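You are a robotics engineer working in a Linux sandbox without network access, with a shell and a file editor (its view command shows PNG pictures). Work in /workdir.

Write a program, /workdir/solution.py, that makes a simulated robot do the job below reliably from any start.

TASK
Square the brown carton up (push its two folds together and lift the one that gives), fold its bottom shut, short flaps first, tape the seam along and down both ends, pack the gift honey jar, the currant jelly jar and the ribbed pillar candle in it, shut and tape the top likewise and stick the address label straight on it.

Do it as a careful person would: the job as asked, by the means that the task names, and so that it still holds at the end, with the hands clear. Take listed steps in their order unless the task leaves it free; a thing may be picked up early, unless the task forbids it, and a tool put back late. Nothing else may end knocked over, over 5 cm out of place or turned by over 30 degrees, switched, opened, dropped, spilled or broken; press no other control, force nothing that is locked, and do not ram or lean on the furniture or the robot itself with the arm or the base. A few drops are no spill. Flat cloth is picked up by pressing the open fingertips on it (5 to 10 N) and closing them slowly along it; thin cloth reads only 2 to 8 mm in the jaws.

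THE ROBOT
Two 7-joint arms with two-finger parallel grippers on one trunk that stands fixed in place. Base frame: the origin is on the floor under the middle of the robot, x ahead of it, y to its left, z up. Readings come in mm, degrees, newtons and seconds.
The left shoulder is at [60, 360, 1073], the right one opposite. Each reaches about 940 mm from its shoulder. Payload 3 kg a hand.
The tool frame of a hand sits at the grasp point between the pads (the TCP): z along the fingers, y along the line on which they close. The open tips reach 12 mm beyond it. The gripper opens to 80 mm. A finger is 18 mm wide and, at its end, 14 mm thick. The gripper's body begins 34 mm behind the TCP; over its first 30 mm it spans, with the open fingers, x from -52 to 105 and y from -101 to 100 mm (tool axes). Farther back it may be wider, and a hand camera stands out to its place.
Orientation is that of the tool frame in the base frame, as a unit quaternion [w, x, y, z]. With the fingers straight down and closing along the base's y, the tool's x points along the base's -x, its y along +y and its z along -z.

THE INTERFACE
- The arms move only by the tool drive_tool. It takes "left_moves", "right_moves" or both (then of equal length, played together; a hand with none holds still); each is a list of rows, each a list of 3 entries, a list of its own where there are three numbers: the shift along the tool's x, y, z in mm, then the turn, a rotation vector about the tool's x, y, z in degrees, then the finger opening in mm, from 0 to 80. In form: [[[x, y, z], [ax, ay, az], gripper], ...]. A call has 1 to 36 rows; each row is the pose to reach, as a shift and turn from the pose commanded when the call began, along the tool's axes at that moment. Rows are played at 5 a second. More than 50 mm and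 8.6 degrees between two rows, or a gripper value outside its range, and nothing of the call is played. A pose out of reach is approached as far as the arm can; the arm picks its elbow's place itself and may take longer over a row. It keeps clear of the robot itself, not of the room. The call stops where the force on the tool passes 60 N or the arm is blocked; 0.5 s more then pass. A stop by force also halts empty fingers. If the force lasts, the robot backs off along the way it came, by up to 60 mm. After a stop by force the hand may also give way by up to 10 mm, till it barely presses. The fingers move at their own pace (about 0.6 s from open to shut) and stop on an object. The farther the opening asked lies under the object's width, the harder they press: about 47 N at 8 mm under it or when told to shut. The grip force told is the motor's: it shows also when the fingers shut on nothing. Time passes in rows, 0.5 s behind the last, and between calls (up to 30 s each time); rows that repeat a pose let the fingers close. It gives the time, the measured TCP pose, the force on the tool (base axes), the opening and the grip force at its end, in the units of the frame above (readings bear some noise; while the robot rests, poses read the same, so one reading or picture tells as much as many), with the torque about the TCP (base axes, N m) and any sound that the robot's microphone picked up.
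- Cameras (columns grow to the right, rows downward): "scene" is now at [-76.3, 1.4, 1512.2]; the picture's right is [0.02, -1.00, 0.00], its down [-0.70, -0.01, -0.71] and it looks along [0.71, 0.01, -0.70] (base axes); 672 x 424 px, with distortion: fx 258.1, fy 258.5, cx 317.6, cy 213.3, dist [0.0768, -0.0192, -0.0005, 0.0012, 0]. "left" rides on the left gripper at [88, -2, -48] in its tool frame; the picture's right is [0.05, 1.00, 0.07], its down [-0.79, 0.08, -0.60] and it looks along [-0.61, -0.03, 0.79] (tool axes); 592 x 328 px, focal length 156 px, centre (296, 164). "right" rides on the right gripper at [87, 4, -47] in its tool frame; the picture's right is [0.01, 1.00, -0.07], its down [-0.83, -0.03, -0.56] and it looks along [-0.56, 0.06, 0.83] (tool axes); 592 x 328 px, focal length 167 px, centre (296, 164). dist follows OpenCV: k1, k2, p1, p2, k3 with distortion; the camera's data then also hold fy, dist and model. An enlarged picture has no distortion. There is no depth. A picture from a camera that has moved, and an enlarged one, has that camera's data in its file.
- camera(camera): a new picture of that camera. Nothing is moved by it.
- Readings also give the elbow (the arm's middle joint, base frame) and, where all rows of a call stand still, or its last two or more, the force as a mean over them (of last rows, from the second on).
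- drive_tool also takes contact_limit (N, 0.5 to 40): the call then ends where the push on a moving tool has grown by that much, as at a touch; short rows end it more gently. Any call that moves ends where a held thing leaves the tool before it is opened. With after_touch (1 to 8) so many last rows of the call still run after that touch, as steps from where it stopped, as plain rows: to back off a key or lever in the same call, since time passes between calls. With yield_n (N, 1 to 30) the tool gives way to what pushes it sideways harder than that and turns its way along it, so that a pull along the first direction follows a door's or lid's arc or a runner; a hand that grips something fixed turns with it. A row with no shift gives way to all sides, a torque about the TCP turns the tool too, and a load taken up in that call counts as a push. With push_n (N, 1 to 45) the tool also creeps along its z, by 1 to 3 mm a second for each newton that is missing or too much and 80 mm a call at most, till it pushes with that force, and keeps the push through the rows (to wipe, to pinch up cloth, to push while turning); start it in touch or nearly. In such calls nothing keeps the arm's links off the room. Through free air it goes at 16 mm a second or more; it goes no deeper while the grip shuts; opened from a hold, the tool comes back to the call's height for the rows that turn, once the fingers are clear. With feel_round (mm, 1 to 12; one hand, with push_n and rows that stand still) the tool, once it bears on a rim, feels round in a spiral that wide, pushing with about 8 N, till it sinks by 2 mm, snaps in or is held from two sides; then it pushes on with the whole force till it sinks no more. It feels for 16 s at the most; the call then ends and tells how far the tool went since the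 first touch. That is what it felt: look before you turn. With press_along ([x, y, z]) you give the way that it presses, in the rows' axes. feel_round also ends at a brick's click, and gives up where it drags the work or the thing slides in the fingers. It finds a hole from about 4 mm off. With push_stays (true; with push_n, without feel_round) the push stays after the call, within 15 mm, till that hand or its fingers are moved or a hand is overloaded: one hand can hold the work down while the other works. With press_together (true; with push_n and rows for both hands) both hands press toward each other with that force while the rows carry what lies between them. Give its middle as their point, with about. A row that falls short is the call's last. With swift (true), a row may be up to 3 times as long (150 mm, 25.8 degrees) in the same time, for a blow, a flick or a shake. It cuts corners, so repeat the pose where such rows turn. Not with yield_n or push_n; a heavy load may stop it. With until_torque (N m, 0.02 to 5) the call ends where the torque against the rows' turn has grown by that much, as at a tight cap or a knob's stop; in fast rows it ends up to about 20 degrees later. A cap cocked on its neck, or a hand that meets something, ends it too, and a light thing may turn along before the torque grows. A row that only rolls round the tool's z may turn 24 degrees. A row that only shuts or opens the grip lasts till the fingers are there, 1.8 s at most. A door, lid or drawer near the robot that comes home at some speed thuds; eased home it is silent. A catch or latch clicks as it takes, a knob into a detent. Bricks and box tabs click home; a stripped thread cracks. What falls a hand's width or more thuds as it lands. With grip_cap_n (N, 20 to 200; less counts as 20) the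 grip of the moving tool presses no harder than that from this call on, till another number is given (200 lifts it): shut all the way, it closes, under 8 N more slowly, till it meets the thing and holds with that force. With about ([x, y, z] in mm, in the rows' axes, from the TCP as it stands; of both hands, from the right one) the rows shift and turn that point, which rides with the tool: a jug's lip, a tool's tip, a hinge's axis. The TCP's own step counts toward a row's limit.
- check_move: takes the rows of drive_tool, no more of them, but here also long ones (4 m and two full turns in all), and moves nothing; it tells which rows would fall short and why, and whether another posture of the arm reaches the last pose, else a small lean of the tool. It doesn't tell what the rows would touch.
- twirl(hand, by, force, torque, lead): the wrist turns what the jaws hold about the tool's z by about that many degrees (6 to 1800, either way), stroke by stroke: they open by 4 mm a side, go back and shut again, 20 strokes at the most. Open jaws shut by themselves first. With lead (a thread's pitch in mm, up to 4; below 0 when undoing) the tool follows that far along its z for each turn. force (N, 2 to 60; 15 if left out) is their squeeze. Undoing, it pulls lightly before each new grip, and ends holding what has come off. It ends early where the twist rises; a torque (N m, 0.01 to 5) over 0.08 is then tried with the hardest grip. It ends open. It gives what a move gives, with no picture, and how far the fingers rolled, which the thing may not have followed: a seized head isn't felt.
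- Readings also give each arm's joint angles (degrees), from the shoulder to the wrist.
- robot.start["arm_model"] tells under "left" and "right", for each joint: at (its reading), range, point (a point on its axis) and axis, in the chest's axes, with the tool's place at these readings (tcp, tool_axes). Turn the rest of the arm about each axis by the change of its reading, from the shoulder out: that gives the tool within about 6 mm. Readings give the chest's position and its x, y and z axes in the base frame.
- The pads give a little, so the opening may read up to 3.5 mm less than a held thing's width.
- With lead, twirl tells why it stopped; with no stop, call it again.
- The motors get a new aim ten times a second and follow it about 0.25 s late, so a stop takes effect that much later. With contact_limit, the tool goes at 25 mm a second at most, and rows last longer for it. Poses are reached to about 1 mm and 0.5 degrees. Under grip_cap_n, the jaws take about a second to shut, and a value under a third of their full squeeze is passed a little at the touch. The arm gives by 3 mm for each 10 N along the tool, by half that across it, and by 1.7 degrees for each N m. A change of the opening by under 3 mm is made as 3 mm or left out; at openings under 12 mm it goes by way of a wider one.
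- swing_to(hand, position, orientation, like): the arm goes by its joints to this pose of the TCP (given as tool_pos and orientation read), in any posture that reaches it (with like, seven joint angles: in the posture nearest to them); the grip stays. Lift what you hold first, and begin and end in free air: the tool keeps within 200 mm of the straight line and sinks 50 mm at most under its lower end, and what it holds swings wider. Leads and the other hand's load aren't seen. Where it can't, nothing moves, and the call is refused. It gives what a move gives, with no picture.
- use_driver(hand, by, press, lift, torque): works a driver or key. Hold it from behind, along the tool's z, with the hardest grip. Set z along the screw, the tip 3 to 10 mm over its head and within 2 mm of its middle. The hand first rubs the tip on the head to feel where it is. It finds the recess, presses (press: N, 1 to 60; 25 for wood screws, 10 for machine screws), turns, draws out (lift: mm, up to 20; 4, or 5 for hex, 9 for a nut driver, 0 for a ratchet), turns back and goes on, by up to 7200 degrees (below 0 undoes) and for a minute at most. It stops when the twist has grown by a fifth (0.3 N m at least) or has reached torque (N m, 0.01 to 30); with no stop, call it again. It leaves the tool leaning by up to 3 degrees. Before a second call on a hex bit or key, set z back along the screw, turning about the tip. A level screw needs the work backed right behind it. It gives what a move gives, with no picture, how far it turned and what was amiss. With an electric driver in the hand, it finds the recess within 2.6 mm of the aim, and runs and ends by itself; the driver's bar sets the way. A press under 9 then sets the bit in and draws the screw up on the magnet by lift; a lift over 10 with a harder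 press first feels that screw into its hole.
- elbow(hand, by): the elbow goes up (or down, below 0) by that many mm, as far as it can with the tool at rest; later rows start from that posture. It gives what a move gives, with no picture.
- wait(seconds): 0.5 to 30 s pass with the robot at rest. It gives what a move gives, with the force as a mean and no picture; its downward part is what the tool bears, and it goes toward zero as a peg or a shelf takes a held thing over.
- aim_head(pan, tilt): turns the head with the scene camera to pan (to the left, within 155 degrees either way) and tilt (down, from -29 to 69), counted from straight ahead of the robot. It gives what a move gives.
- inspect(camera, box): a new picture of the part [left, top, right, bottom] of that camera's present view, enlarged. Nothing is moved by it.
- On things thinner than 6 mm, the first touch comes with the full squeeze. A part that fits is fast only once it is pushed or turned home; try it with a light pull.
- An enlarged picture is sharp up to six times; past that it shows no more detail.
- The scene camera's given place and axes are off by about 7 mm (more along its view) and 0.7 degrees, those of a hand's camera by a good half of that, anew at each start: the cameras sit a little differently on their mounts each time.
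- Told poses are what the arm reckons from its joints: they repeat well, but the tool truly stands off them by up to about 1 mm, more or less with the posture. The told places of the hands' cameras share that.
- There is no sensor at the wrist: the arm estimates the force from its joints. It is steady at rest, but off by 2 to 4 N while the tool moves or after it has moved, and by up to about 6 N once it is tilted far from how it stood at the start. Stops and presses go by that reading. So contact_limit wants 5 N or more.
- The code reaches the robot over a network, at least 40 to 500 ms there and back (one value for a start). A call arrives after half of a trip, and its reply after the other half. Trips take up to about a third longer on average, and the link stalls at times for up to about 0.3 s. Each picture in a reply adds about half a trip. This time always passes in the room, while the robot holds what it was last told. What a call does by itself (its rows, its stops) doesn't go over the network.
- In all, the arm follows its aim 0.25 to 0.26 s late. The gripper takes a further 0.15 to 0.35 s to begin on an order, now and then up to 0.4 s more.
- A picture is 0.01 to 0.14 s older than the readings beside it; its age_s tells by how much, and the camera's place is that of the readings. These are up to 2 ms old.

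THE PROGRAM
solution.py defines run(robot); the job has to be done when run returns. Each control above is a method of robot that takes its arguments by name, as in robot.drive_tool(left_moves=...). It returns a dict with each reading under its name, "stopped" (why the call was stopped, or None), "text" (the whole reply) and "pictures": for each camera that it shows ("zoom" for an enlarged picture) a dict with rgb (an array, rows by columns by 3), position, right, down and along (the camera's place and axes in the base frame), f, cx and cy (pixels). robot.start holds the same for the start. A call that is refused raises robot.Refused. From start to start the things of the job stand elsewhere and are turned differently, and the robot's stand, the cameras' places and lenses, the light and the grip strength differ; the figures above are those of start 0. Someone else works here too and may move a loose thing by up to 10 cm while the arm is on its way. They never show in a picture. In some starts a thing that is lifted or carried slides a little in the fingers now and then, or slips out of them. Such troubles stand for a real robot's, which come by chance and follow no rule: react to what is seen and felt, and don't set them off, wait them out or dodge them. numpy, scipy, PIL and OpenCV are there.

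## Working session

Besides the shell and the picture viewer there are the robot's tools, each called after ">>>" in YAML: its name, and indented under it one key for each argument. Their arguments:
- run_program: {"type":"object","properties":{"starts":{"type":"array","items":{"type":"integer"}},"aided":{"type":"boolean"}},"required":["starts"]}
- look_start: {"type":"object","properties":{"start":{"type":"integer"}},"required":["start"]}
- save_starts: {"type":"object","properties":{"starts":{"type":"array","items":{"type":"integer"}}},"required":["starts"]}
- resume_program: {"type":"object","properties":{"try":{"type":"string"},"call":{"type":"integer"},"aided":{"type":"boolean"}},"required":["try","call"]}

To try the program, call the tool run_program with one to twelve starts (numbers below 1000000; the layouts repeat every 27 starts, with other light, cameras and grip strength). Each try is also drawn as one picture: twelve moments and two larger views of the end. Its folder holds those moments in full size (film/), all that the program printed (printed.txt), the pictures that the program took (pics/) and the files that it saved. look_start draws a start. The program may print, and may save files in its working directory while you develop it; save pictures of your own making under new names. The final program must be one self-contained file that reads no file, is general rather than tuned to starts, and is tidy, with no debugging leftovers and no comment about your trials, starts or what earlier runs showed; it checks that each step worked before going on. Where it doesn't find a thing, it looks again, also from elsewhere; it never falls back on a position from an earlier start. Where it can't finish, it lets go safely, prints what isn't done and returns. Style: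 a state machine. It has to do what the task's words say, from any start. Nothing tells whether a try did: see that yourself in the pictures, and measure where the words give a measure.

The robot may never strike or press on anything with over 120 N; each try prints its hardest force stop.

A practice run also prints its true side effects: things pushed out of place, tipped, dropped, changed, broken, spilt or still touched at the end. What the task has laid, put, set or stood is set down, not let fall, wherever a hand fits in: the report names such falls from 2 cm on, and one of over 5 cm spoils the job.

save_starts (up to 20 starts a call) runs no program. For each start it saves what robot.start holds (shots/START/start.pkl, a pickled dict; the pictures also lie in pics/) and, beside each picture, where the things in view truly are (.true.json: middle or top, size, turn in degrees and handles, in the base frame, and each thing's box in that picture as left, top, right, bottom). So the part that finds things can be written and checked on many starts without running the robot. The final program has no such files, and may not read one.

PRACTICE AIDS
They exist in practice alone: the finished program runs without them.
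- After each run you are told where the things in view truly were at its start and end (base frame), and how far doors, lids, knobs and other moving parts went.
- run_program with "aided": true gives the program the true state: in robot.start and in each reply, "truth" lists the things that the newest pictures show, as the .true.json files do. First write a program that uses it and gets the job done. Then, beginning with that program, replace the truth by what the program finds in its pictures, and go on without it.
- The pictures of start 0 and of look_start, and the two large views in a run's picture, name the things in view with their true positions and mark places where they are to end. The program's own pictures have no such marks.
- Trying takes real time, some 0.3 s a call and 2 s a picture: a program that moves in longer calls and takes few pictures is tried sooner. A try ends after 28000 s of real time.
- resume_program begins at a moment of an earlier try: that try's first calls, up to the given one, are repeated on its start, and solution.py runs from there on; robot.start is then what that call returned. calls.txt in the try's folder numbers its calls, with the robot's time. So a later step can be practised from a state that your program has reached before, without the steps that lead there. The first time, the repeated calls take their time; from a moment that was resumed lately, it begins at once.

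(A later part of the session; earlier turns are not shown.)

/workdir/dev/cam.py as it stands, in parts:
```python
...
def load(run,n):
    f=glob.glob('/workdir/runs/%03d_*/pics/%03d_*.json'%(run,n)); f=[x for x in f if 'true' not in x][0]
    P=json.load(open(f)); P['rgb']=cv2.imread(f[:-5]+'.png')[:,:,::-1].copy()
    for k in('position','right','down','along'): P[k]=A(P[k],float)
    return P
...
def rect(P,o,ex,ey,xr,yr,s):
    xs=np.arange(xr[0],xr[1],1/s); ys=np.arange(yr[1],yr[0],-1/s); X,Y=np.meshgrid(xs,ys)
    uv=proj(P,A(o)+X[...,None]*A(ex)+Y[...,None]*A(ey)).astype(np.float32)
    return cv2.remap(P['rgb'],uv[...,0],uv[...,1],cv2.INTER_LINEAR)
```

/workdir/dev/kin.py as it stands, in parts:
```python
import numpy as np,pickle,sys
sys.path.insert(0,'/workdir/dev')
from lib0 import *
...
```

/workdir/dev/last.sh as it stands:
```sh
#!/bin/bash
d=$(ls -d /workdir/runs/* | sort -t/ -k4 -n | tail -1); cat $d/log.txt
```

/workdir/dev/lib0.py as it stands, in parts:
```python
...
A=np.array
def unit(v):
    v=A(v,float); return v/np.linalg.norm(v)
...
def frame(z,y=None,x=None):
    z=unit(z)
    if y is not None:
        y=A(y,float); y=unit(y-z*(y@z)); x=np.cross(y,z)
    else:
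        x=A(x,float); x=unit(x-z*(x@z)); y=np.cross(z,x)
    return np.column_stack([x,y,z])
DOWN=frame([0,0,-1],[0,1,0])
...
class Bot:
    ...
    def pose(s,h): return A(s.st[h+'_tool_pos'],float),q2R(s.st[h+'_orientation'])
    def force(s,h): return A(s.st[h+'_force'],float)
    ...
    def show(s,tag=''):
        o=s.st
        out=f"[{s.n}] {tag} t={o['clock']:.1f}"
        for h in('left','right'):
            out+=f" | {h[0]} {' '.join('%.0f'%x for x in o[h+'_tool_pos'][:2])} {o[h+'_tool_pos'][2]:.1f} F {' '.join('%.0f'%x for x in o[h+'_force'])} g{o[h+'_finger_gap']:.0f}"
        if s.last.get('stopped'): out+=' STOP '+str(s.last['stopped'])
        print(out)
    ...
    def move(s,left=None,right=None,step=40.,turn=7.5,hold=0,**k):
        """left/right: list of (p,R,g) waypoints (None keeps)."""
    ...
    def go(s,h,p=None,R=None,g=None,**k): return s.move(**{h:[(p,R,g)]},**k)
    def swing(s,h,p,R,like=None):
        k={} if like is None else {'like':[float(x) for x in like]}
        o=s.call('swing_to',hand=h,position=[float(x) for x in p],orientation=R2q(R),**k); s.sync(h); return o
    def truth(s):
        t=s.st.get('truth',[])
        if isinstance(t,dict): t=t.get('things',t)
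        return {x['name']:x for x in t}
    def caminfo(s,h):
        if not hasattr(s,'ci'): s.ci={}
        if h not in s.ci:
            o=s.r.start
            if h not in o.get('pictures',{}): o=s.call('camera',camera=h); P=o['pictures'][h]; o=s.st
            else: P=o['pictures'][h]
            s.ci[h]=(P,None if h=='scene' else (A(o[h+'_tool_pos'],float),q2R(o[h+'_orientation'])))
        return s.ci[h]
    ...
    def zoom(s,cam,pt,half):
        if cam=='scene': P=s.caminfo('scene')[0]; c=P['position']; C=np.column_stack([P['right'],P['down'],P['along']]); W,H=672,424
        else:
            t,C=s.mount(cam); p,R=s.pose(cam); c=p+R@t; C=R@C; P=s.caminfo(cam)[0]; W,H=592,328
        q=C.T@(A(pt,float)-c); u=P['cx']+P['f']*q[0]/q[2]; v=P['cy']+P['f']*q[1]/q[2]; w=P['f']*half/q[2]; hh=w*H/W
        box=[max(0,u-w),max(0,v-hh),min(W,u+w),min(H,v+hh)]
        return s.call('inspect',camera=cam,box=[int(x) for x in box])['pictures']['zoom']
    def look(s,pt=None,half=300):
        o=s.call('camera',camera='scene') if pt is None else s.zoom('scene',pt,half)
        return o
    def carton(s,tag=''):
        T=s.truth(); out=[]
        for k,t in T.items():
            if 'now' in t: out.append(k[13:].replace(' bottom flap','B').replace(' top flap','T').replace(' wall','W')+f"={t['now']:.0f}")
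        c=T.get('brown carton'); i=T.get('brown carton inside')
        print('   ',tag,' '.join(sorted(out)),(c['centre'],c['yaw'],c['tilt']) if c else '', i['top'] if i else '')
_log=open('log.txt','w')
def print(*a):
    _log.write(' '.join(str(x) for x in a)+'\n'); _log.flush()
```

```bash
cd /workdir; dev/last.sh | tail -17; dev/mont.py -c 3 -w 500 last1
```

```text
[1]  t=46.1 | l 679 82 747.6 F 0 0 -0 g40 | r 699 -189 904.6 F 0 2 -1 g40
     backB=0 backT=0 backW=100 frontB=0 frontT=0 leftB=0 leftT=0 leftW=80 rightB=-0 rightT=-0 rightW=80 ([689.0, -44.0, 732.0], -86.0, 0) [647.0, -47.0, 814.0]
[2]  t=47.8 | l 679 82 747.5 F 1 -0 -0 g40 | r 706 -288 904.5 F 0 1 -1 g40
     backB=0 backT=0 backW=137 frontB=0 frontT=0 leftB=0 leftT=0 leftW=43 rightB=-0 rightT=-0 rightW=43 ([689.0, -43.0, 732.0], -86.0, 0) [647.0, -46.0, 814.0]
     backB=0 backW=137 frontB=0 frontT=0 leftB=0 leftT=0 leftW=43 rightB=-0 rightT=-0 rightW=43 ([689.0, -43.0, 732.0], -86.0, 0) [647.0, -46.0, 814.0]
    2 backB=0 backW=137 frontB=0 frontT=0 leftB=0 leftT=0 leftW=43 rightB=-0 rightT=-0 rightW=43 ([689.0, -43.0, 732.0], -86.0, 0) [647.0, -46.0, 814.0]
    5 backB=0 backW=137 frontB=0 frontT=0 leftB=0 leftT=0 leftW=43 rightB=-0 rightT=-0 rightW=43 ([689.0, -43.0, 732.0], -86.0, 0) [647.0, -46.0, 814.0]
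    10 backB=0 backW=137 frontB=0 frontT=0 leftB=0 leftT=0 leftW=43 rightB=-0 rightT=-0 rightW=43 ([689.0, -43.0, 732.0], -86.0, 0) [647.0, -46.0, 814.0]
    30 backB=0 backW=137 frontB=0 frontT=0 leftB=0 leftT=0 leftW=43 rightB=-0 rightT=-0 rightW=43 ([689.0, -43.0, 732.0], -86.0, 0) [647.0, -46.0, 814.0]
/workdir/runs/010_start9 (500, 313) ['051_zoom.png']
```

```bash
cd /workdir
head -12 runs/007_start9/printed.txt | cut -c1-200
cat > dev/e.py <<'E'
Z=A([0,0,1.])
def run(robot):
    b=Bot(robot)
    b.go('right',[500,-500,1100],DOWN)
    P=b.caminfo('scene')[0]; e=P['position']
    tcp=A([520,0,1050.]); d=unit(tcp+[0,0,0]-e); rt=unit(np.cross(d,Z)); dn=np.cross(d,rt)
    poses=[]
    for R,g in ((frame(rt,y=-d),80),(frame(rt,x=d),80),(frame(rt,x=d),30)):
        try:
            b.swing('left',tcp,R); b.go('left',g=g,hold=4); b.show()
        except robot.Refused as x: print(x); continue
        poses.append((b.pose('left'),b.zoom('scene',tcp-R[:,2]*110,220),b.zoom('scene',tcp-R[:,2]*20,75)))
    pickle.dump(poses,open('poses.pkl','wb'))
E
cat dev/lib0.py dev/e.py > solution.py
```

```text
[687.89769011 -39.0702281  731.        ] [ 0.06975647 -0.99756405  0.        ] [ 0.99756405  0.06975647 -0.        ]
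[3]  t=6.8 | l p=[678.2, 96.4, 762.6] F=[0.6, 0.3, -1.3] g=40.0 | r p=[708.4, -333.0, 759.6] F=[1.1, 0.4, -0.3] g=40.0
[5]  t=8.8 | l p=[678.1, 96.4, 763.0] F=[0.4, 0.7, -1.0] g=40.0 | r p=[708.8, -332.8, 742.5] F=[0.5, -0.3, -1.1] g=40.0 STOP stopped in row 1 (right hand): the force on the tool changed by as much as 
[6]  t=10.6 | l p=[678.0, 96.1, 745.3] F=[0.7, 0.6, -1.3] g=40.0 | r p=[708.9, -332.9, 742.6] F=[0.3, -1.0, -0.9] g=40.0 STOP stopped in row 1 (left hand): the force on the tool changed by as much as 
[7]  t=11.5 | l p=[677.7, 95.8, 747.4] F=[0.8, 0.7, -1.1] g=40.0 | r p=[709.0, -333.2, 744.5] F=[0.6, -0.9, -1.7] g=40.0
[8]  t=12.4 | l p=[679.8, 81.8, 747.5] F=[0.4, 0.7, -0.8] g=40.0 | r p=[708.0, -321.4, 744.1] F=[-0.9, -1.3, -0.6] g=40.0
     backB=0 backT=0 backW=178 frontB=0 frontT=0 leftB=0 leftT=0 leftW=2 rightB=-0 ([688.0, -39.0, 732.0], -86.0, 0) [646.0, -42.0, 814.0]
[10]  t=13.9 | l p=[679.7, 81.9, 747.7] F=[0.3, 0.6, -0.8] g=40.0 | r p=[707.8, -319.1, 744.4] F=[-0.3, -1.5, -0.6] g=40.0
     backB=0 backT=0 backW=178 frontB=0 frontT=0 leftB=0 leftT=0 leftW=2 rightB=-0 ([688.0, -39.0, 732.0], -86.0, 0) [646.0, -42.0, 814.0]
[11]  t=15.2 | l p=[679.7, 81.9, 747.7] F=[0.4, 0.7, -0.8] g=40.0 | r p=[707.5, -317.2, 744.2] F=[0.1, -2.0, -0.8] g=40.0
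     backB=0 backT=0 backW=178 frontB=0 frontT=0 leftB=0 leftT=0 leftW=2 rightB=-0 ([688.0, -39.0, 732.0], -86.0, 0) [646.0, -42.0, 814.0]
[12]  t=16.5 | l p=[679.7, 81.9, 747.7] F=[0.3, 0.7, -0.8] g=40.0 | r p=[707.7, -315.4, 744.1] F=[0.1, -2.1, -0.8] g=40.0
```

>>> run_program:
  starts: [9]
  aided: true

```text
start 9: the program ran to its end; ended at 21 s after 13 calls; force stops 0; side effects: none; picture: runs/011_start9/film.png
truly, at the start (base frame, mm): gift honey jar middle [807.0, 313.0, 765.0], turned -30.0 degrees; brown carton inside top [646.0, -42.0, 814.0], turned -86.0 degrees; currant jelly jar middle [709.0, 159.0, 765.0], turned -72.0 degrees; ribbed pillar candle middle [638.0, 315.0, 760.0], turned -141.0 degrees; address label middle [903.0, 125.0, 805.0], turned -94.0 degrees; brown carton front bottom flap middle [599.0, -45.0, 732.0], turned to 0.0 degrees (shut 90.0, open 0.0); brown carton left bottom flap middle [601.0, -15.0, 739.0], turned to 0.0 degrees (shut 90.0, open 0.0); brown carton back bottom flap middle [611.0, -205.0, 741.0], turned to 0.0 degrees (shut 90.0, open 0.0); brown carton left wall middle [686.0, -9.0, 739.0], turned to 2.0 degrees (shut 90.0, open 0.0); brown carton back wall middle [699.0, -198.0, 741.0], turned to 178.0 degrees (shut 90.0, open 0.0); brown carton left top flap middle [770.0, -3.0, 739.0], turned to 0.0 degrees (shut 90.0, open 0.0); brown carton front top flap middle [776.0, -32.0, 732.0], turned to 0.0 degrees (shut 90.0, open 0.0); brown carton back top flap middle [788.0, -192.0, 741.0], turned to 0.0 degrees (shut 90.0, open 0.0); parcel string ball middle [789.0, 449.0, 760.0], turned -117.0 degrees
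truly, at the end (base frame, mm): gift honey jar middle [807.0, 313.0, 765.0], turned -30.0 degrees; brown carton inside top [646.0, -42.0, 814.0], turned -86.0 degrees; currant jelly jar middle [709.0, 159.0, 765.0], turned -72.0 degrees; ribbed pillar candle middle [638.0, 315.0, 760.0], turned -141.0 degrees; address label middle [903.0, 125.0, 805.0], turned -94.0 degrees; brown carton left bottom flap middle [601.0, -15.0, 739.0], turned to 0.0 degrees (shut 90.0, open 0.0); brown carton front bottom flap middle [599.0, -45.0, 732.0], turned to 0.0 degrees (shut 90.0, open 0.0); brown carton left wall middle [686.0, -9.0, 739.0], turned to 2.0 degrees (shut 90.0, open 0.0); brown carton back bottom flap middle [611.0, -205.0, 741.0], turned to 0.0 degrees (shut 90.0, open 0.0); brown carton left top flap middle [770.0, -3.0, 739.0], turned to 0.0 degrees (shut 90.0, open 0.0); brown carton back wall middle [699.0, -198.0, 741.0], turned to 178.0 degrees (shut 90.0, open 0.0); brown carton front top flap middle [776.0, -32.0, 732.0], turned to 0.0 degrees (shut 90.0, open 0.0)
truly, parts that move: brown carton front bottom flap turns from 90 (shut) to 0 (open) degrees: 0 at the start, 0 to 0 on the way, 0 at the end; brown carton left bottom flap turns from 90 (shut) to 0 (open) degrees: 0 at the start, 0 to 0 on the way, 0 at the end; brown carton back bottom flap turns from 90 (shut) to 0 (open) degrees: 0 at the start, 0 to 0 on the way, 0 at the end; brown carton left wall turns from 90 (shut) to 0 (open) degrees: 2 at the start, 2 to 2 on the way, 2 at the end; brown carton back wall turns from 90 (shut) to 0 (open) degrees: 178 at the start, 178 to 178 on the way, 178 at the end; brown carton left top flap turns from 90 (shut) to 0 (open) degrees: 0 at the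 start, 0 to 0 on the way, 0 at the end; brown carton front top flap turns from 90 (shut) to 0 (open) degrees: 0 at the start, 0 to 0 on the way, 0 at the end; brown carton back top flap turns from 90 (shut) to 0 (open) degrees: 0 at the start, 0 to 0 on the way, 0 at the end
```

```bash
cd /workdir; dev/last.sh; cat > /tmp/h.py <<'E'
import sys; sys.path.insert(0,'/workdir/dev')
from cam import *
import pickle
d=sorted(glob.glob('/workdir/runs/*'))[-1]
L=pickle.load(open(d+'/poses.pkl','rb')); ims=[]
for i,((p,R),P,Q) in enumerate(L):
    ax=R[:,0] if i==0 else R[:,1]
    row=[]
    for PP,xr,yr,s,g in((P,(-300,30),(-130,130),2,50),(Q,(-70,20),(-65,65),4,10)):
        im=rect(PP,p,R[:,2],ax,xr,yr,s).copy()
        for x in range(xr[0]//g*g,xr[1],g):
            cv2.line(im,(int((x-xr[0])*s),0),(int((x-xr[0])*s),600),(0,255,255),1); cv2.putText(im,str(x),(int((x-xr[0])*s)+2,12),0,.35,(255,0,0))
        for y in range(yr[0]//g*g,yr[1],g):
            cv2.line(im,(0,int((yr[1]-y)*s)),(1200,int((yr[1]-y)*s)),(0,255,255),1); cv2.putText(im,str(y),(2,int((yr[1]-y)*s)-2),0,.35,(255,0,0))
        row.append(im)
    ims.append(np.hstack(row))
cv2.imwrite('/tmp/m.png',np.vstack(ims[:2])[:,:,::-1])
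E
python3 /tmp/h.py
```

```text
[3]  t=8.0 | l 520 0 1050.1 F 0 0 -1 g80 | r 500 -500 1100.0 F 1 -1 -1 g80
[7]  t=17.1 | l 520 -0 1050.1 F -0 0 -1 g80 | r 500 -500 1100.0 F 0 -1 0 g80
[11]  t=20.8 | l 520 -0 1050.1 F -0 0 -1 g30 | r 500 -500 1100.0 F 0 -1 0 g80
```

View /tmp/m.png

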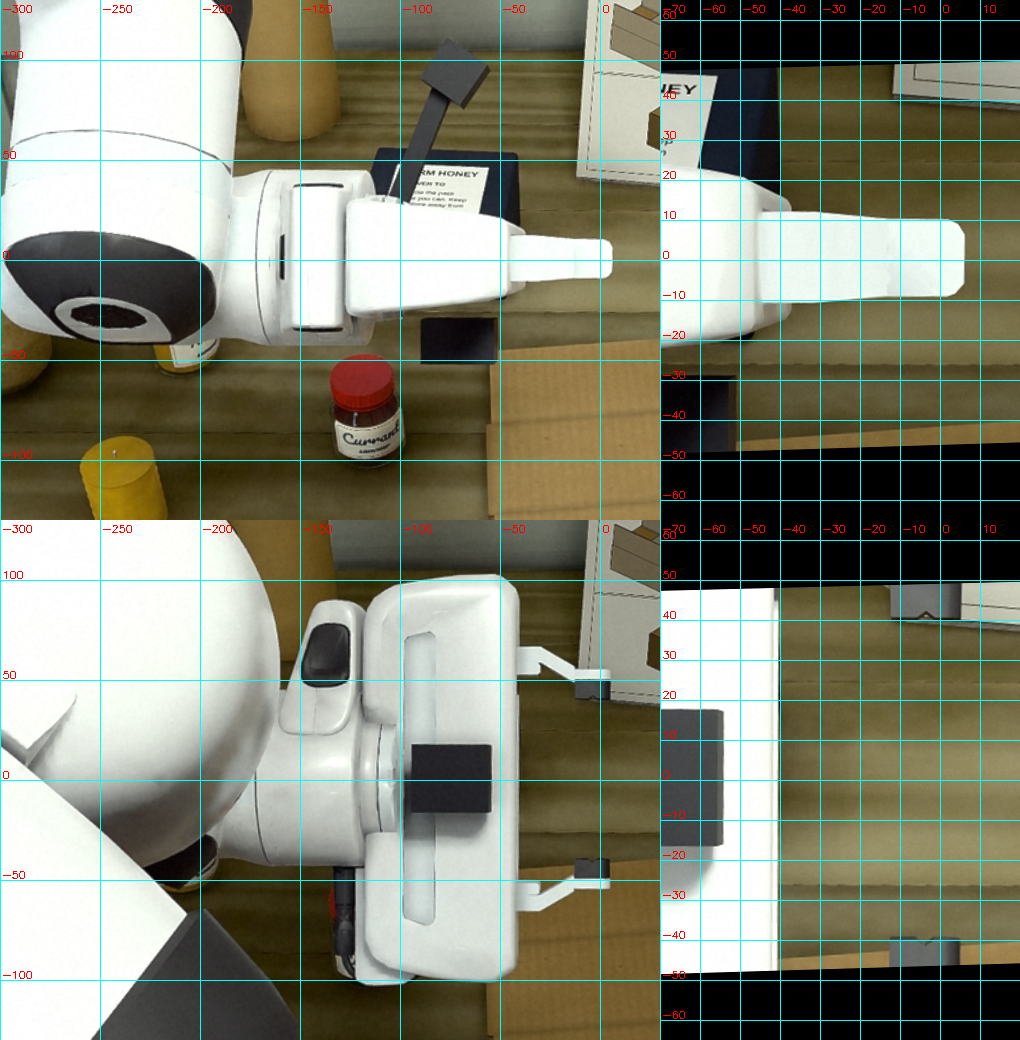

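```bash
cd /workdir
python3 - <<'E'
import json,numpy as np
for s in range(20):
    T={t['name']:t for c in['scene','left','right'] for t in json.load(open(f'shots/{s}/pics/000_{c}.true.json'))['things']}
    c=T['brown carton inside']; a=np.radians(c['yaw']); u=np.array([np.cos(a),np.sin(a)]); v=np.array([-u[1],u[0]])
    m=np.array(c['top'][:2])+42*v+80*u
    f=lambda n: (tuple(int(x) for x in T[n]['centre'][:2]),int(T[n]['yaw'])) if n in T else None
    g=lambda n: tuple(int(x) for x in T[n]['centre'][:2]) if n in T else None
    print(s,'C',m.round().astype(int),c['yaw'],'lab',f('address label'),'gun',f('red tape gun'),g('gift honey jar'),g('currant jelly jar'),g('ribbed pillar candle'),'ball',g('parcel string ball'))
E
cat > dev/e.py <<'E'
Z=A([0,0,1.])
def S(d): return math.sin(math.radians(d))
def C(d): return math.cos(math.radians(d))
def run(robot):
    b=Bot(robot)
    T=b.truth(); c=T['brown carton inside']; zt=c['top'][2]-83
    u=A([C(c['yaw']),S(c['yaw']),0]); v=np.cross(Z,u); c0=A(c['top'])+42*v; c0[2]=zt
    L=c0-110*u; H=c0+110*u; F=c0+270*u
    tl=20; RL=frame(-Z*C(tl)+u*S(tl),x=-u); al=13; g=50
    RR=frame(-Z*C(al)-u*S(al),y=-u)
    tipL=RL@A([9,0,12]); tipR=RR@A([0,-g/2,12])
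    pl=L-u*32+Z*1.5-tipL; pr=F+u*12+Z*(14*S(al)+1.5)-tipR
    b.move(left=[(pl+Z*200,RL,40),(pl+Z*15,),(pl,)],right=[(pr+Z*200,RR,g),(pr+Z*15,),(pr,)]); b.show()
    pl=pl+u*17; pr=pr-u*12
    b.move(left=[(pl,)],right=[(pr,)],step=5); b.show(); b.look(H,300); b.carton()
    for k in range(1,12):
        b.move(left=[(pl+u*3*k,)],right=[(pr-u*3*k,)],hold=2); b.show()
        if abs(b.force('right')[1])>18: break
    pl=b.cmd['left'][0]; p0=b.cmd['right'][0]; pre=3*k
    for th in(5,10,15,20,25,30,40,50,60,70,80,88):
        rel=min(1,max(0,(th-25)/35))*(pre-3); d=160*(1-C(th))
        b.move(left=[(pl+u*(d*.5-rel),)],right=[(p0-u*(d*.5-rel)+Z*160*S(th),)],hold=2,step=10); b.show(th)
        if th in(20,60,88): b.look(H+Z*50,300)
        b.carton()
E
cat dev/lib0.py dev/e.py > solution.py
```

```text
0 C [ 763 -295] -96.0 lab ((835, 16), -85) gun None (678, 147) (652, -59) (758, 200) ball (819, 265)
1 C [ 716 -295] -92.0 lab ((831, 14), -125) gun ((704, -648), -39) (610, 0) (874, 180) (697, 44) ball (766, 198)
2 C [ 684 -332] -98.0 lab ((849, 11), -117) gun None (735, -83) (754, 133) (701, 3) ball (737, 223)
3 C [ 695 -316] -79.0 lab ((861, -31), -98) gun None (690, -37) (639, 101) (598, 13) ball None
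4 C [ 729 -287] -73.0 lab ((799, 15), -82) gun None (625, 153) (647, 36) (747, 155) ball (755, 330)
5 C [ 752 -283] -103.0 lab ((830, 26), -85) gun ((818, -624), 28) (814, 135) (656, 23) (703, 75) ball (796, 332)
6 C [ 743 -467] -71.0 lab ((871, -102), -94) gun None (776, 47) (683, 3) (695, -139) ball (876, 200)
7 C [ 691 -313] -86.0 lab ((861, 44), -103) gun ((716, -586), 40) (621, -4) (726, -41) (714, 130) ball None
8 C [ 705 -235] -109.0 lab ((864, 39), -96) gun None (812, 178) (626, 36) (718, 15) ball (877, 343)
9 C [ 693 -119] -86.0 lab ((903, 125), -94) gun None (807, 313) (709, 159) (638, 315) ball (789, 449)
10 C [ 758 -177] -85.0 lab ((827, 146), -86) gun None (816, 256) (730, 106) (603, 277) ball (783, 366)
11 C [ 690 -235] -75.0 lab ((855, 105), -114) gun None (650, 47) (648, 228) (624, 122) ball (716, 402)
12 C [ 665 -333] -63.0 lab ((793, -45), -93) gun None (785, 79) (586, -28) (683, 98) ball (728, 262)
13 C [ 715 -396] -97.0 lab ((782, -66), -80) gun None (698, 105) (591, 45) (569, -91) ball None
14 C [ 742 -388] -87.0 lab ((851, -83), -108) gun None (664, -61) (886, 61) (720, 119) ball None
15 C [ 646 -194] -91.0 lab ((853, 103), -93) gun None (637, 263) (774, 178) (675, 74) ball (806, 387)
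16 C [ 697 -302] -116.0 lab ((853, -47), -97) gun ((690, -666), 10) (879, 52) (790, 117) (643, 31) ball (777, 263)
17 C [ 738 -192] -81.0 lab ((871, 158), -89) gun None (710, 127) (751, 347) (637, 105) ball (750, 454)
18 C [ 676 -102] -82.0 lab ((863, 104), -89) gun None (597, 284) (688, 265) (762, 195) ball (775, 404)
19 C [ 759 -304] -84.0 lab ((803, 30), -90) gun None (690, 101) (613, 121) (641, -17) ball (812, 301)
```

>>> run_program:
  starts: [18]
  aided: true

```text
start 18: the program ran to its end; ended at 41 s after 29 calls; force stops 1, the hardest at 120 N; side effects: parcel left is still touched; picture: runs/012_start18/film.png
truly, at the start (base frame, mm): brown carton middle [665.0, -23.0, 740.0], turned -82.0 degrees; gift honey jar middle [597.0, 284.0, 774.0], turned -7.0 degrees; brown carton inside top [623.0, -29.0, 822.0], turned -82.0 degrees; currant jelly jar middle [688.0, 265.0, 774.0], turned 118.0 degrees; ribbed pillar candle middle [762.0, 195.0, 769.0], turned -109.0 degrees; address label middle [863.0, 104.0, 814.0], turned -89.0 degrees; brown carton back bottom flap middle [600.0, -194.0, 750.0], turned to 0.0 degrees (shut 90.0, open 0.0); brown carton front bottom flap middle [577.0, -36.0, 740.0], turned to 0.0 degrees (shut 90.0, open 0.0); brown carton left bottom flap middle [576.0, -5.0, 747.0], turned to 0.0 degrees (shut 90.0, open 0.0); brown carton back wall middle [688.0, -181.0, 750.0], turned to 178.0 degrees (shut 90.0, open 0.0); brown carton left wall middle [660.0, 7.0, 747.0], turned to 2.0 degrees (shut 90.0, open 0.0); brown carton back top flap middle [775.0, -168.0, 750.0], turned to 0.0 degrees (shut 90.0, open 0.0); brown carton left top flap middle [744.0, 19.0, 747.0], turned to 0.0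 degrees (shut 90.0, open 0.0); brown carton front top flap middle [753.0, -10.0, 740.0], turned to 0.0 degrees (shut 90.0, open 0.0); parcel string ball middle [775.0, 404.0, 769.0], turned -121.0 degrees
truly, at the end (base frame, mm): brown carton middle [667.0, -39.0, 740.0], turned -82.0 degrees; gift honey jar middle [597.0, 284.0, 774.0], turned -7.0 degrees; brown carton inside top [625.0, -45.0, 822.0], turned -82.0 degrees; currant jelly jar middle [688.0, 265.0, 774.0], turned 118.0 degrees; ribbed pillar candle middle [762.0, 195.0, 769.0], turned -109.0 degrees; address label middle [863.0, 104.0, 814.0], turned -89.0 degrees; brown carton left wall middle [662.0, -9.0, 747.0], turned to 2.0 degrees (shut 90.0, open 0.0); brown carton left top flap middle [746.0, 3.0, 748.0], turned to -1.3 degrees (shut 90.0, open 0.0); brown carton left bottom flap middle [578.0, -21.0, 748.0], turned to -1.1 degrees (shut 90.0, open 0.0); brown carton front top flap middle [754.0, -26.0, 741.0], turned to 0.4 degrees (shut 90.0, open 0.0); brown carton front bottom flap middle [579.0, -51.0, 740.0], turned to 0.1 degrees (shut 90.0, open 0.0); brown carton back wall middle [689.0, -197.0, 750.0], turned to 178.0 degrees (shut 90.0, open 0.0); brown carton back bottom flap middle [601.0, -209.0, 751.0], turned to -1.3 degrees (shut 90.0, open 0.0); brown carton back top flap middle [777.0, -184.0, 750.0], turned to -0.6 degrees (shut 90.0, open 0.0); brown carton right bottom flap middle [609.0, -239.0, 743.0], turned to 0.1 degrees (shut 90.0, open 0.0); label feeder middle [889.0, 104.0, 776.0], turned -89.0 degrees
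truly, parts that move: brown carton back bottom flap turns from 90 (shut) to 0 (open) degrees: 0 at the start, -1.3 to 0 on the way, -1.3 at the end; brown carton front bottom flap turns from 90 (shut) to 0 (open) degrees: 0 at the start, 0 to 0.1 on the way, 0.1 at the end; brown carton left bottom flap turns from 90 (shut) to 0 (open) degrees: 0 at the start, -1.2 to 0 on the way, -1.1 at the end; brown carton back wall turns from 90 (shut) to 0 (open) degrees: 178 at the start, 178 to 178 on the way, 178 at the end; brown carton left wall turns from 90 (shut) to 0 (open) degrees: 2 at the start, 2 to 2.1 on the way, 2 at the end; brown carton back top flap turns from 90 (shut) to 0 (open) degrees: 0 at the start, -0.6 to 0 on the way, -0.6 at the end; brown carton left top flap turns from 90 (shut) to 0 (open) degrees: 0 at the start, -1.3 to 0 on the way, -1.3 at the end; brown carton front top flap turns from 90 (shut) to 0 (open) degrees: 0 at the start, 0 to 0.4 on the way, 0.4 at the end
```

```bash
cd /workdir; dev/last.sh | sed 's/[a-z]*[BT]=-\?0 //g'; dev/mont.py -c 2 -w 500 last4
```

```text
[1]  t=4.3 | l 646 113 754.5 F -2 1 0 g40 | r 701 -281 760.5 F -1 0 -0 g50
[2]  t=5.8 | l 648 96 755.1 F -0 1 -1 g40 | r 700 -269 760.8 F -1 -0 -1 g50
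     backW=178 leftW=2 ([665.0, -23.0, 740.0], -82.0, 0) [623.0, -29.0, 822.0]
[4]  t=7.5 | l 649 94 756.1 F -0 4 1 g40 | r 700 -267 760.8 F -1 -4 -0 g50
[5]  t=8.8 | l 649 92 757.0 F -0 5 4 g40 | r 700 -266 760.8 F 1 -7 -0 g51
[6]  t=10.2 | l 650 90 757.7 F -2 6 7 g40 | r 699 -265 761.1 F 0 -8 -2 g51
[7]  t=11.5 | l 650 88 758.6 F -2 10 8 g40 | r 699 -264 761.4 F 1 -12 -1 g52
[8]  t=12.9 | l 651 86 759.7 F -4 13 9 g40 | r 699 -263 761.4 F 2 -15 -0 g52
[9]  t=14.2 | l 652 80 761.0 F -1 7 12 g40 | r 698 -256 761.1 F 1 -8 -1 g51
[10]  t=15.6 | l 652 76 760.8 F 2 7 10 g40 | r 697 -253 760.8 F 2 -8 -1 g51
[11]  t=16.9 | l 652 74 761.3 F 0 5 12 g40 | r 697 -250 760.2 F 2 -8 -1 g51
[12]  t=18.2 | l 653 71 761.3 F -1 6 13 g40 | r 697 -248 760.5 F 1 -8 -1 g51
[13]  t=19.6 | l 653 68 761.6 F -1 8 14 g40 | r 696 -245 760.1 F 3 -9 -2 g51
[14]  t=20.9 | l 654 65 761.9 F -3 6 14 g40 | r 696 -241 759.9 F 0 -10 -3 g51
[15] 5 t=22.4 | l 654 66 763.1 F -4 8 16 g40 | r 696 -241 773.8 F 1 -9 -4 g51
     backW=178 leftW=2 ([660.0, 3.0, 744.0], -82.0, 2) [618.0, 0.0, 826.0]
[16] 10 t=24.0 | l 654 65 764.8 F -5 11 20 g40 | r 696 -240 787.9 F 2 -7 -4 g51
     backW=178 leftW=2 ([660.0, 4.0, 749.0], -82.0, 4) [617.0, 4.0, 830.0]
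[17] 15 t=25.5 | l 654 65 766.3 F -8 13 24 g40 | r 694 -238 801.0 F 2 -8 -4 g51
     backW=178 leftW=2 ([660.0, 4.0, 752.0], -82.0, 6) [617.0, 7.0, 834.0]
[18] 20 t=27.1 | l 656 64 768.2 F -6 15 26 g40 | r 694 -237 814.0 F 2 -10 -2 g51
     backW=178 leftW=2 ([660.0, 4.0, 756.0], -82.0, 8) [617.0, 10.0, 837.0]
[20] 25 t=29.0 | l 656 63 769.8 F -8 17 28 g40 | r 694 -235 827.7 F 2 -10 -3 g51
     backW=178 leftW=2 ([660.0, 5.0, 760.0], -82.0, 10) [616.0, 13.0, 840.0]
[21] 30 t=30.6 | l 657 63 771.2 F -6 14 30 g40 | r 694 -234 839.7 F 2 -7 -4 g51
     backW=178 leftW=2 ([660.0, 4.0, 763.0], -82.0, 12) [616.0, 15.0, 843.0]
[22] 40 t=31.9 | l 654 58 762.2 F -1 1 3 g40 | r 695 -231 853.8 F 0 2 0 g50 STOP stopped in row 3 (left hand): the force on the tool passed its limit at 120 N (the readings are from after the stop); the commanded pose is now the measured one
     backB=-1 backT=-1 backW=178 leftB=-1 leftT=-1 leftW=2 ([660.0, -1.0, 740.0], -82.0, 0) [618.0, -7.0, 822.0]
[23] 50 t=33.6 | l 654 58 761.8 F -6 4 17 g40 | r 693 -230 883.0 F -1 -0 -2 g50
     backB=-1 backT=-1 backW=178 leftB=-1 leftT=-1 leftW=2 ([660.0, -1.0, 740.0], -82.0, 0) [618.0, -7.0, 822.0]
[24] 60 t=35.2 | l 655 56 761.8 F -4 7 17 g40 | r 692 -226 899.1 F 1 1 -0 g50
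     backB=-1 backT=-1 backW=178 leftB=-1 leftT=-1 leftW=2 ([660.0, -2.0, 740.0], -82.0, 0) [618.0, -8.0, 822.0]
[26] 70 t=37.1 | l 658 44 761.8 F -1 6 15 g40 | r 691 -214 911.0 F 0 1 0 g50
     backB=-1 backT=-1 backW=178 leftB=-1 leftT=-1 leftW=2 ([663.0, -13.0, 740.0], -82.0, 0) [621.0, -19.0, 822.0]
[27] 80 t=38.6 | l 660 30 761.8 F -1 5 16 g40 | r 688 -201 918.5 F -0 1 -1 g50
     backB=-1 backT=-1 backW=178 leftB=-1 leftT=-1 leftW=2 ([665.0, -27.0, 740.0], -82.0, 0) [623.0, -33.0, 822.0]
[28] 88 t=40.2 | l 662 19 761.7 F 0 5 16 g40 | r 687 -190 920.2 F -0 -2 0 g50
     backB=-1 backT=-1 backW=178 leftB=-1 leftT=-1 leftW=2 ([667.0, -39.0, 740.0], -82.0, 0) [625.0, -44.0, 822.0]
/workdir/runs/012_start18 (1000, 626) ['004_zoom.png', '023_zoom.png', '031_zoom.png', '035_zoom.png']
```

View /tmp/m.png

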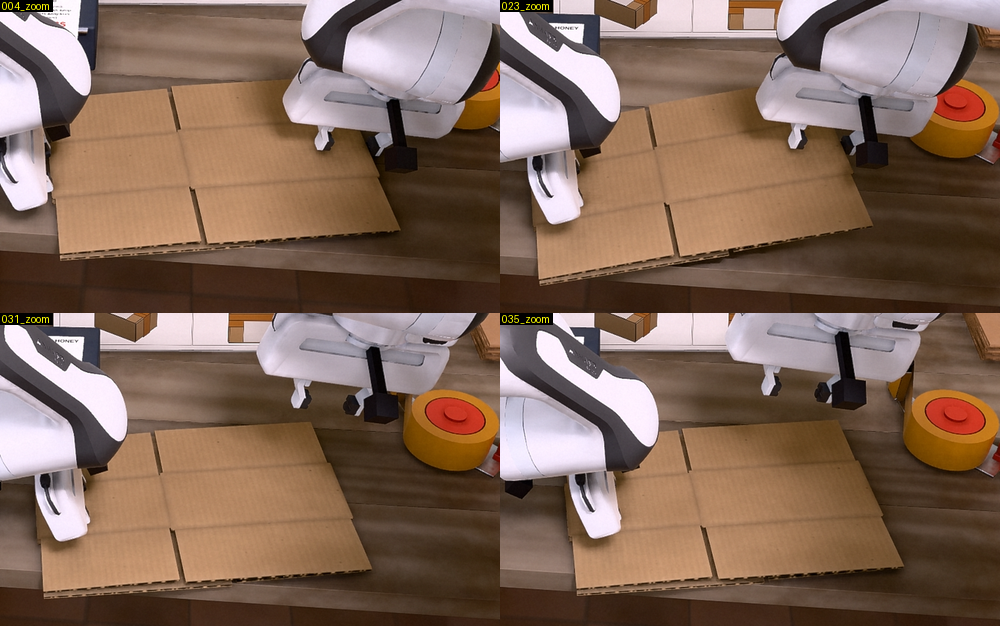

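```bash
cd /workdir; python3 - <<'E'
s=open('dev/lib0.py').read()
s=s.replace("if 'now' in t: out.append","if 'now' in t and (abs(t['now'])>.9 and 'back wall' not in k and 'right wall' not in k): out.append").replace("print('   ',tag,' '.join(sorted(out)),(c['centre'],c['yaw'],c['tilt']) if c else '', i['top'] if i else '')","print('   ',tag,' '.join(sorted(out)),([int(x) for x in c['centre']],c['yaw'],c['tilt']) if c else '', [int(x) for x in i['top']] if i else '')")
s=s.replace("out+=' STOP '+str(s.last['stopped'])","out+=' STOP '+str(s.last['stopped'])[:110]")
s+='''
Z=A([0,0,1.])
def S(d): return math.sin(math.radians(d))
def C(d): return math.cos(math.radians(d))
'''
open('dev/lib0.py','w').write(s)
E
cat > dev/e.py <<'E'
def run(robot):
    b=Bot(robot)
    T=b.truth(); c=T['brown carton inside']; zt=c['top'][2]-83
    u=A([C(c['yaw']),S(c['yaw']),0]); v=np.cross(Z,u); c0=A(c['top'])+42*v; c0[2]=zt
    L=c0-110*u; H=c0+110*u; F=c0+270*u
    def left(pt,tl):
        R=frame(-Z*C(tl)+u*S(tl),x=-u); return pt+Z*18*S(tl)-R@A([-9,0,12]),R,40
    al=13; g=50
    RR=frame(-Z*C(al)-u*S(al),y=-u); tipR=RR@A([0,-g/2,12])
    pl,RL,_=left(L-u*15+Z*.5,0); pr=F+u*12+Z*(14*S(al)+1.)-tipR
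    b.move(left=[(pl+Z*200,RL,40),(pl+Z*15,),(pl,)],right=[(pr+Z*200,RR,g),(pr+Z*15,),(pr,)]); b.show()
    pl=pl+u*12; pr=pr-u*10
    b.move(left=[(pl,)],right=[(pr,)],step=5); b.show(); b.look(H,300); b.carton()
    for k in range(1,12):
        b.move(left=[(pl+u*3*k,)],right=[(pr-u*3*k,)],hold=2); b.show()
        if abs(b.force('right')[1])>12: break
    pl=L-u*3+Z*.5+u*3*k; p0=b.cmd['right'][0]; pre=6
    for th in(10,20,25,30,35,40,50,60,70,80,90):
        rel=min(1,max(0,(th-40)/30))*pre; d=160*(1-C(th))
        b.move(left=[left(pl+u*(d*.5-rel),min(33,max(0,th-45)))],right=[(p0-u*(d*.5-rel)+Z*160*S(th),)],hold=2,step=10); b.show(th)
        if th in(20,60,90): b.look(H+Z*50,300)
        b.carton()
        if b.last['stopped']: return
E
cat dev/lib0.py dev/e.py > solution.py
```

```text
(no output)
```

>>> run_program:
  starts: [18]
  aided: true

```text
start 18: the program ran to its end; ended at 31 s after 21 calls; force stops 0; side effects: parcel right is still touched; parcel back is still touched; parcel left is still touched; parcel does not stay where it was left; picture: runs/013_start18/film.png
truly, at the start (base frame, mm): brown carton middle [665.0, -23.0, 740.0], turned -82.0 degrees; gift honey jar middle [597.0, 284.0, 774.0], turned -7.0 degrees; brown carton inside top [623.0, -29.0, 822.0], turned -82.0 degrees; currant jelly jar middle [688.0, 265.0, 774.0], turned 118.0 degrees; ribbed pillar candle middle [762.0, 195.0, 769.0], turned -109.0 degrees; address label middle [863.0, 104.0, 814.0], turned -89.0 degrees; brown carton back bottom flap middle [600.0, -194.0, 750.0], turned to 0.0 degrees (shut 90.0, open 0.0); brown carton front bottom flap middle [577.0, -36.0, 740.0], turned to 0.0 degrees (shut 90.0, open 0.0);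 brown carton left bottom flap middle [576.0, -5.0, 747.0], turned to 0.0 degrees (shut 90.0, open 0.0); brown carton back wall middle [688.0, -181.0, 750.0], turned to 178.0 degrees (shut 90.0, open 0.0); brown carton left wall middle [660.0, 7.0, 747.0], turned to 2.0 degrees (shut 90.0, open 0.0); brown carton back top flap middle [775.0, -168.0, 750.0], turned to 0.0 degrees (shut 90.0, open 0.0); brown carton left top flap middle [744.0, 19.0, 747.0], turned to 0.0 degrees (shut 90.0, open 0.0); brown carton front top flap middle [753.0, -10.0, 740.0], turned to 0.0 degrees (shut 90.0, open 0.0); parcel string ball middle [775.0, 404.0, 769.0], turned -121.0 degrees
truly, at the end (base frame, mm): brown carton middle [678.0, -88.0, 768.0], turned -82.0 degrees; gift honey jar middle [597.0, 284.0, 774.0], turned -7.0 degrees; brown carton inside top [634.0, -74.0, 847.0], turned -82.0 degrees; currant jelly jar middle [688.0, 265.0, 774.0], turned 118.0 degrees; ribbed pillar candle middle [762.0, 195.0, 769.0], turned -109.0 degrees; address label middle [863.0, 104.0, 814.0], turned -89.0 degrees; brown carton right wall middle [697.0, -214.0, 874.0], turned to 61.6 degrees (shut 90.0, open 0.0); brown carton left wall middle [665.0, 0.0, 820.0], turned to 61.6 degrees (shut 90.0, open 0.0); brown carton back wall middle [684.0, -125.0, 926.0], turned to 118.4 degrees (shut 90.0, open 0.0); brown carton right bottom flap middle [613.0, -226.0, 874.0], turned to 0.0 degrees (shut 90.0, open 0.0); brown carton left top flap middle [749.0, 13.0, 820.0], turned to 0.2 degrees (shut 90.0, open 0.0); brown carton left bottom flap middle [581.0, -12.0, 820.0], turned to 0.2 degrees (shut 90.0, open 0.0); brown carton back bottom flap middle [596.0, -138.0, 926.0], turned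 to 0.2 degrees (shut 90.0, open 0.0); brown carton back top flap middle [772.0, -113.0, 926.0], turned to 0.2 degrees (shut 90.0, open 0.0); brown carton front top flap middle [766.0, -75.0, 768.0], turned to -0.1 degrees (shut 90.0, open 0.0); brown carton front bottom flap middle [590.0, -101.0, 768.0], turned to -0.1 degrees (shut 90.0, open 0.0)
truly, parts that move: brown carton back bottom flap turns from 90 (shut) to 0 (open) degrees: 0 at the start, 0 to 0.2 on the way, 0.2 at the end; brown carton front bottom flap turns from 90 (shut) to 0 (open) degrees: 0 at the start, -0.1 to 0.1 on the way, -0.1 at the end; brown carton left bottom flap turns from 90 (shut) to 0 (open) degrees: 0 at the start, 0 to 0.2 on the way, 0.2 at the end; brown carton back wall turns from 90 (shut) to 0 (open) degrees: 178 at the start, 118.4 to 178 on the way, 118.4 at the end; brown carton left wall turns from 90 (shut) to 0 (open) degrees: 2 at the start, 2 to 61.6 on the way, 61.6 at the end; brown carton back top flap turns from 90 (shut) to 0 (open) degrees: 0 at the start, 0 to 0.2 on the way, 0.2 at the end; brown carton left top flap turns from 90 (shut) to 0 (open) degrees: 0 at the start, 0 to 0.2 on the way, 0.2 at the end; brown carton front top flap turns from 90 (shut) to 0 (open) degrees: 0 at the start, -0.1 to 0.1 on the way, -0.1 at the end
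```

```bash
cd /workdir; dev/last.sh ; dev/mont.py -c 2 -w 500 last2
```

```text
[1]  t=4.1 | l 646 109 751.3 F -1 1 1 g40 | r 701 -280 760.6 F -2 0 -1 g50
[2]  t=5.4 | l 647 97 751.4 F 0 1 1 g40 | r 700 -271 760.6 F -0 -1 -1 g50
     leftW=2 ([665, -23, 740], -82.0, 0) [623, -29, 822]
[4]  t=7.1 | l 648 95 751.5 F -1 3 -0 g40 | r 700 -269 760.5 F -1 -1 0 g50
[5]  t=8.4 | l 648 94 751.6 F -2 8 2 g40 | r 700 -268 760.5 F -0 -6 0 g51
[6]  t=9.8 | l 649 94 751.2 F -3 12 2 g40 | r 699 -268 760.8 F 1 -11 -0 g51
[7]  t=11.1 | l 651 94 750.7 F -4 18 2 g40 | r 700 -268 760.7 F 2 -14 -2 g52
[8] 10 t=12.9 | l 650 93 751.0 F -4 20 3 g40 | r 700 -267 789.3 F 2 -16 0 g52
     leftW=2 ([666, -24, 749], -82.0, 4) [623, -24, 830]
[9] 20 t=14.6 | l 651 92 751.3 F -3 23 3 g40 | r 700 -266 817.0 F 3 -20 2 g52
     leftW=2 ([666, -25, 757], -82.0, 9) [622, -19, 838]
[11] 25 t=16.5 | l 652 88 751.2 F -4 21 4 g40 | r 700 -263 830.7 F 3 -20 3 g52
     leftW=2 ([667, -28, 764], -82.0, 12) [623, -16, 843]
[12] 30 t=18.1 | l 652 85 751.1 F -3 23 4 g40 | r 700 -260 844.3 F 2 -19 5 g52
     leftW=2 ([667, -29, 769], -82.0, 15) [622, -14, 848]
[13] 35 t=19.6 | l 653 84 751.2 F -4 27 6 g40 | r 699 -258 856.9 F 3 -24 6 g53
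     leftW=2 ([667, -30, 773], -82.0, 17) [622, -12, 851]
[14] 40 t=21.7 | l 653 81 751.0 F -4 31 5 g40 | r 700 -256 869.8 F 4 -28 10 g53
     leftW=2 ([668, -31, 776], -82.0, 19) [622, -11, 854]
[15] 50 t=23.4 | l 655 79 751.4 F -6 37 5 g40 | r 700 -250 891.6 F 5 -31 13 g54
     leftW=2 ([668, -32, 783], -82.0, 23) [622, -7, 858]
[16] 60 t=24.9 | l 656 76 752.4 F -11 49 5 g40 | r 700 -246 911.4 F 5 -39 18 g54
     leftW=2 ([669, -34, 790], -82.0, 26) [622, -5, 864]
[18] 70 t=26.9 | l 657 58 753.4 F -6 31 -1 g40 | r 697 -226 922.7 F 3 -26 17 g55
     leftW=26 ([672, -57, 784], -82.0, 21) [626, -35, 860]
[19] 80 t=28.9 | l 659 52 753.7 F -10 43 -1 g40 | r 697 -216 937.0 F 3 -32 28 g58
     leftW=33 ([674, -64, 786], -81.0, 21) [628, -41, 863]
[20] 90 t=30.4 | l 662 32 758.8 F -5 31 8 g40 | r 695 -196 939.1 F 4 -20 26 g70
     leftW=61 ([678, -88, 768], -82.0, 15) [634, -74, 847]
/workdir/runs/013_start18 (1000, 313) ['021_zoom.png', '026_zoom.png']
```

View /tmp/m.png

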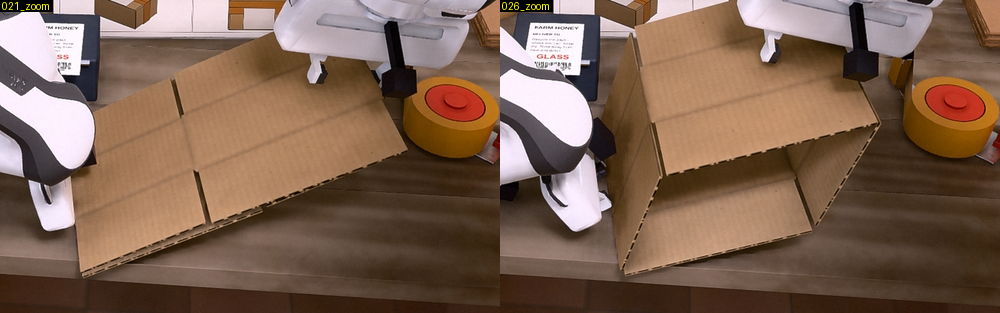

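```bash
cd /workdir; cat > dev/e.py <<'E'
def run(robot):
    b=Bot(robot)
    T=b.truth(); c=T['brown carton inside']; zt=c['top'][2]-83
    u=A([C(c['yaw']),S(c['yaw']),0]); v=np.cross(Z,u); c0=A(c['top'])+42*v; c0[2]=zt
    L=c0-110*u; H=c0+110*u; F=c0+270*u
    def left(pt,tl):
        R=frame(-Z*C(tl)+u*S(tl),x=-u); return pt+Z*18*S(tl)-R@A([-9,0,12]),R,40
    def right(pt,al,g):
        R=frame(-Z*C(al)-u*S(al),y=-u); return pt-R@A([0,-g/2,12]),R,g
    pl=L-u*15+Z*.5; pr=F+u*12+Z*3
    b.move(left=[left(pl+Z*h,0) for h in(200,15,0)],right=[right(pr+Z*h,9,80) for h in(200,15,0)]); b.show()
    pl=pl+u*20; pr=pr-u*18
    b.move(left=[left(pl,0)],right=[right(pr,9,80)],step=5,hold=2); b.show()
    pr=pr+Z*60-u*5
    b.move(left=[left(pl,0)],right=[right(pr,9,80)],step=10,hold=2); b.show(); b.look(H,300); b.carton()
    for k in range(20):
        pl=pl+u*1.5; pr=pr-u*1.5
        b.move(left=[left(pl,0)],right=[right(pr,9,80)],hold=2); b.show(); b.carton()
        T=b.truth()
        if 'brown carton left wall' in T and T['brown carton left wall']['now']>5 or abs(b.force('left')[1])>55: break
    b.look(H,300); b.carton()
    used=(pl-L)@u+(F-pr)@u
    print('used',used)
    for th in(30,40,50,60,70,80,90):
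        d=160*(1-C(th)); pre=np.interp(th,[22,50,70],[used-12,10,3])
        b.move(left=[left(L+Z*.5+u*(d+pre)*.5,np.interp(th,[30,70],[0,33]))],right=[right(F-u*(d+pre)*.5+Z*(3+160*S(th)),9,80)],hold=2,step=10); b.show(th)
        if th in(60,90): b.look(H+Z*50,300)
        b.carton()
        if b.last['stopped']: return
E
cat dev/lib0.py dev/e.py > solution.py
```

```text
(no output)
```

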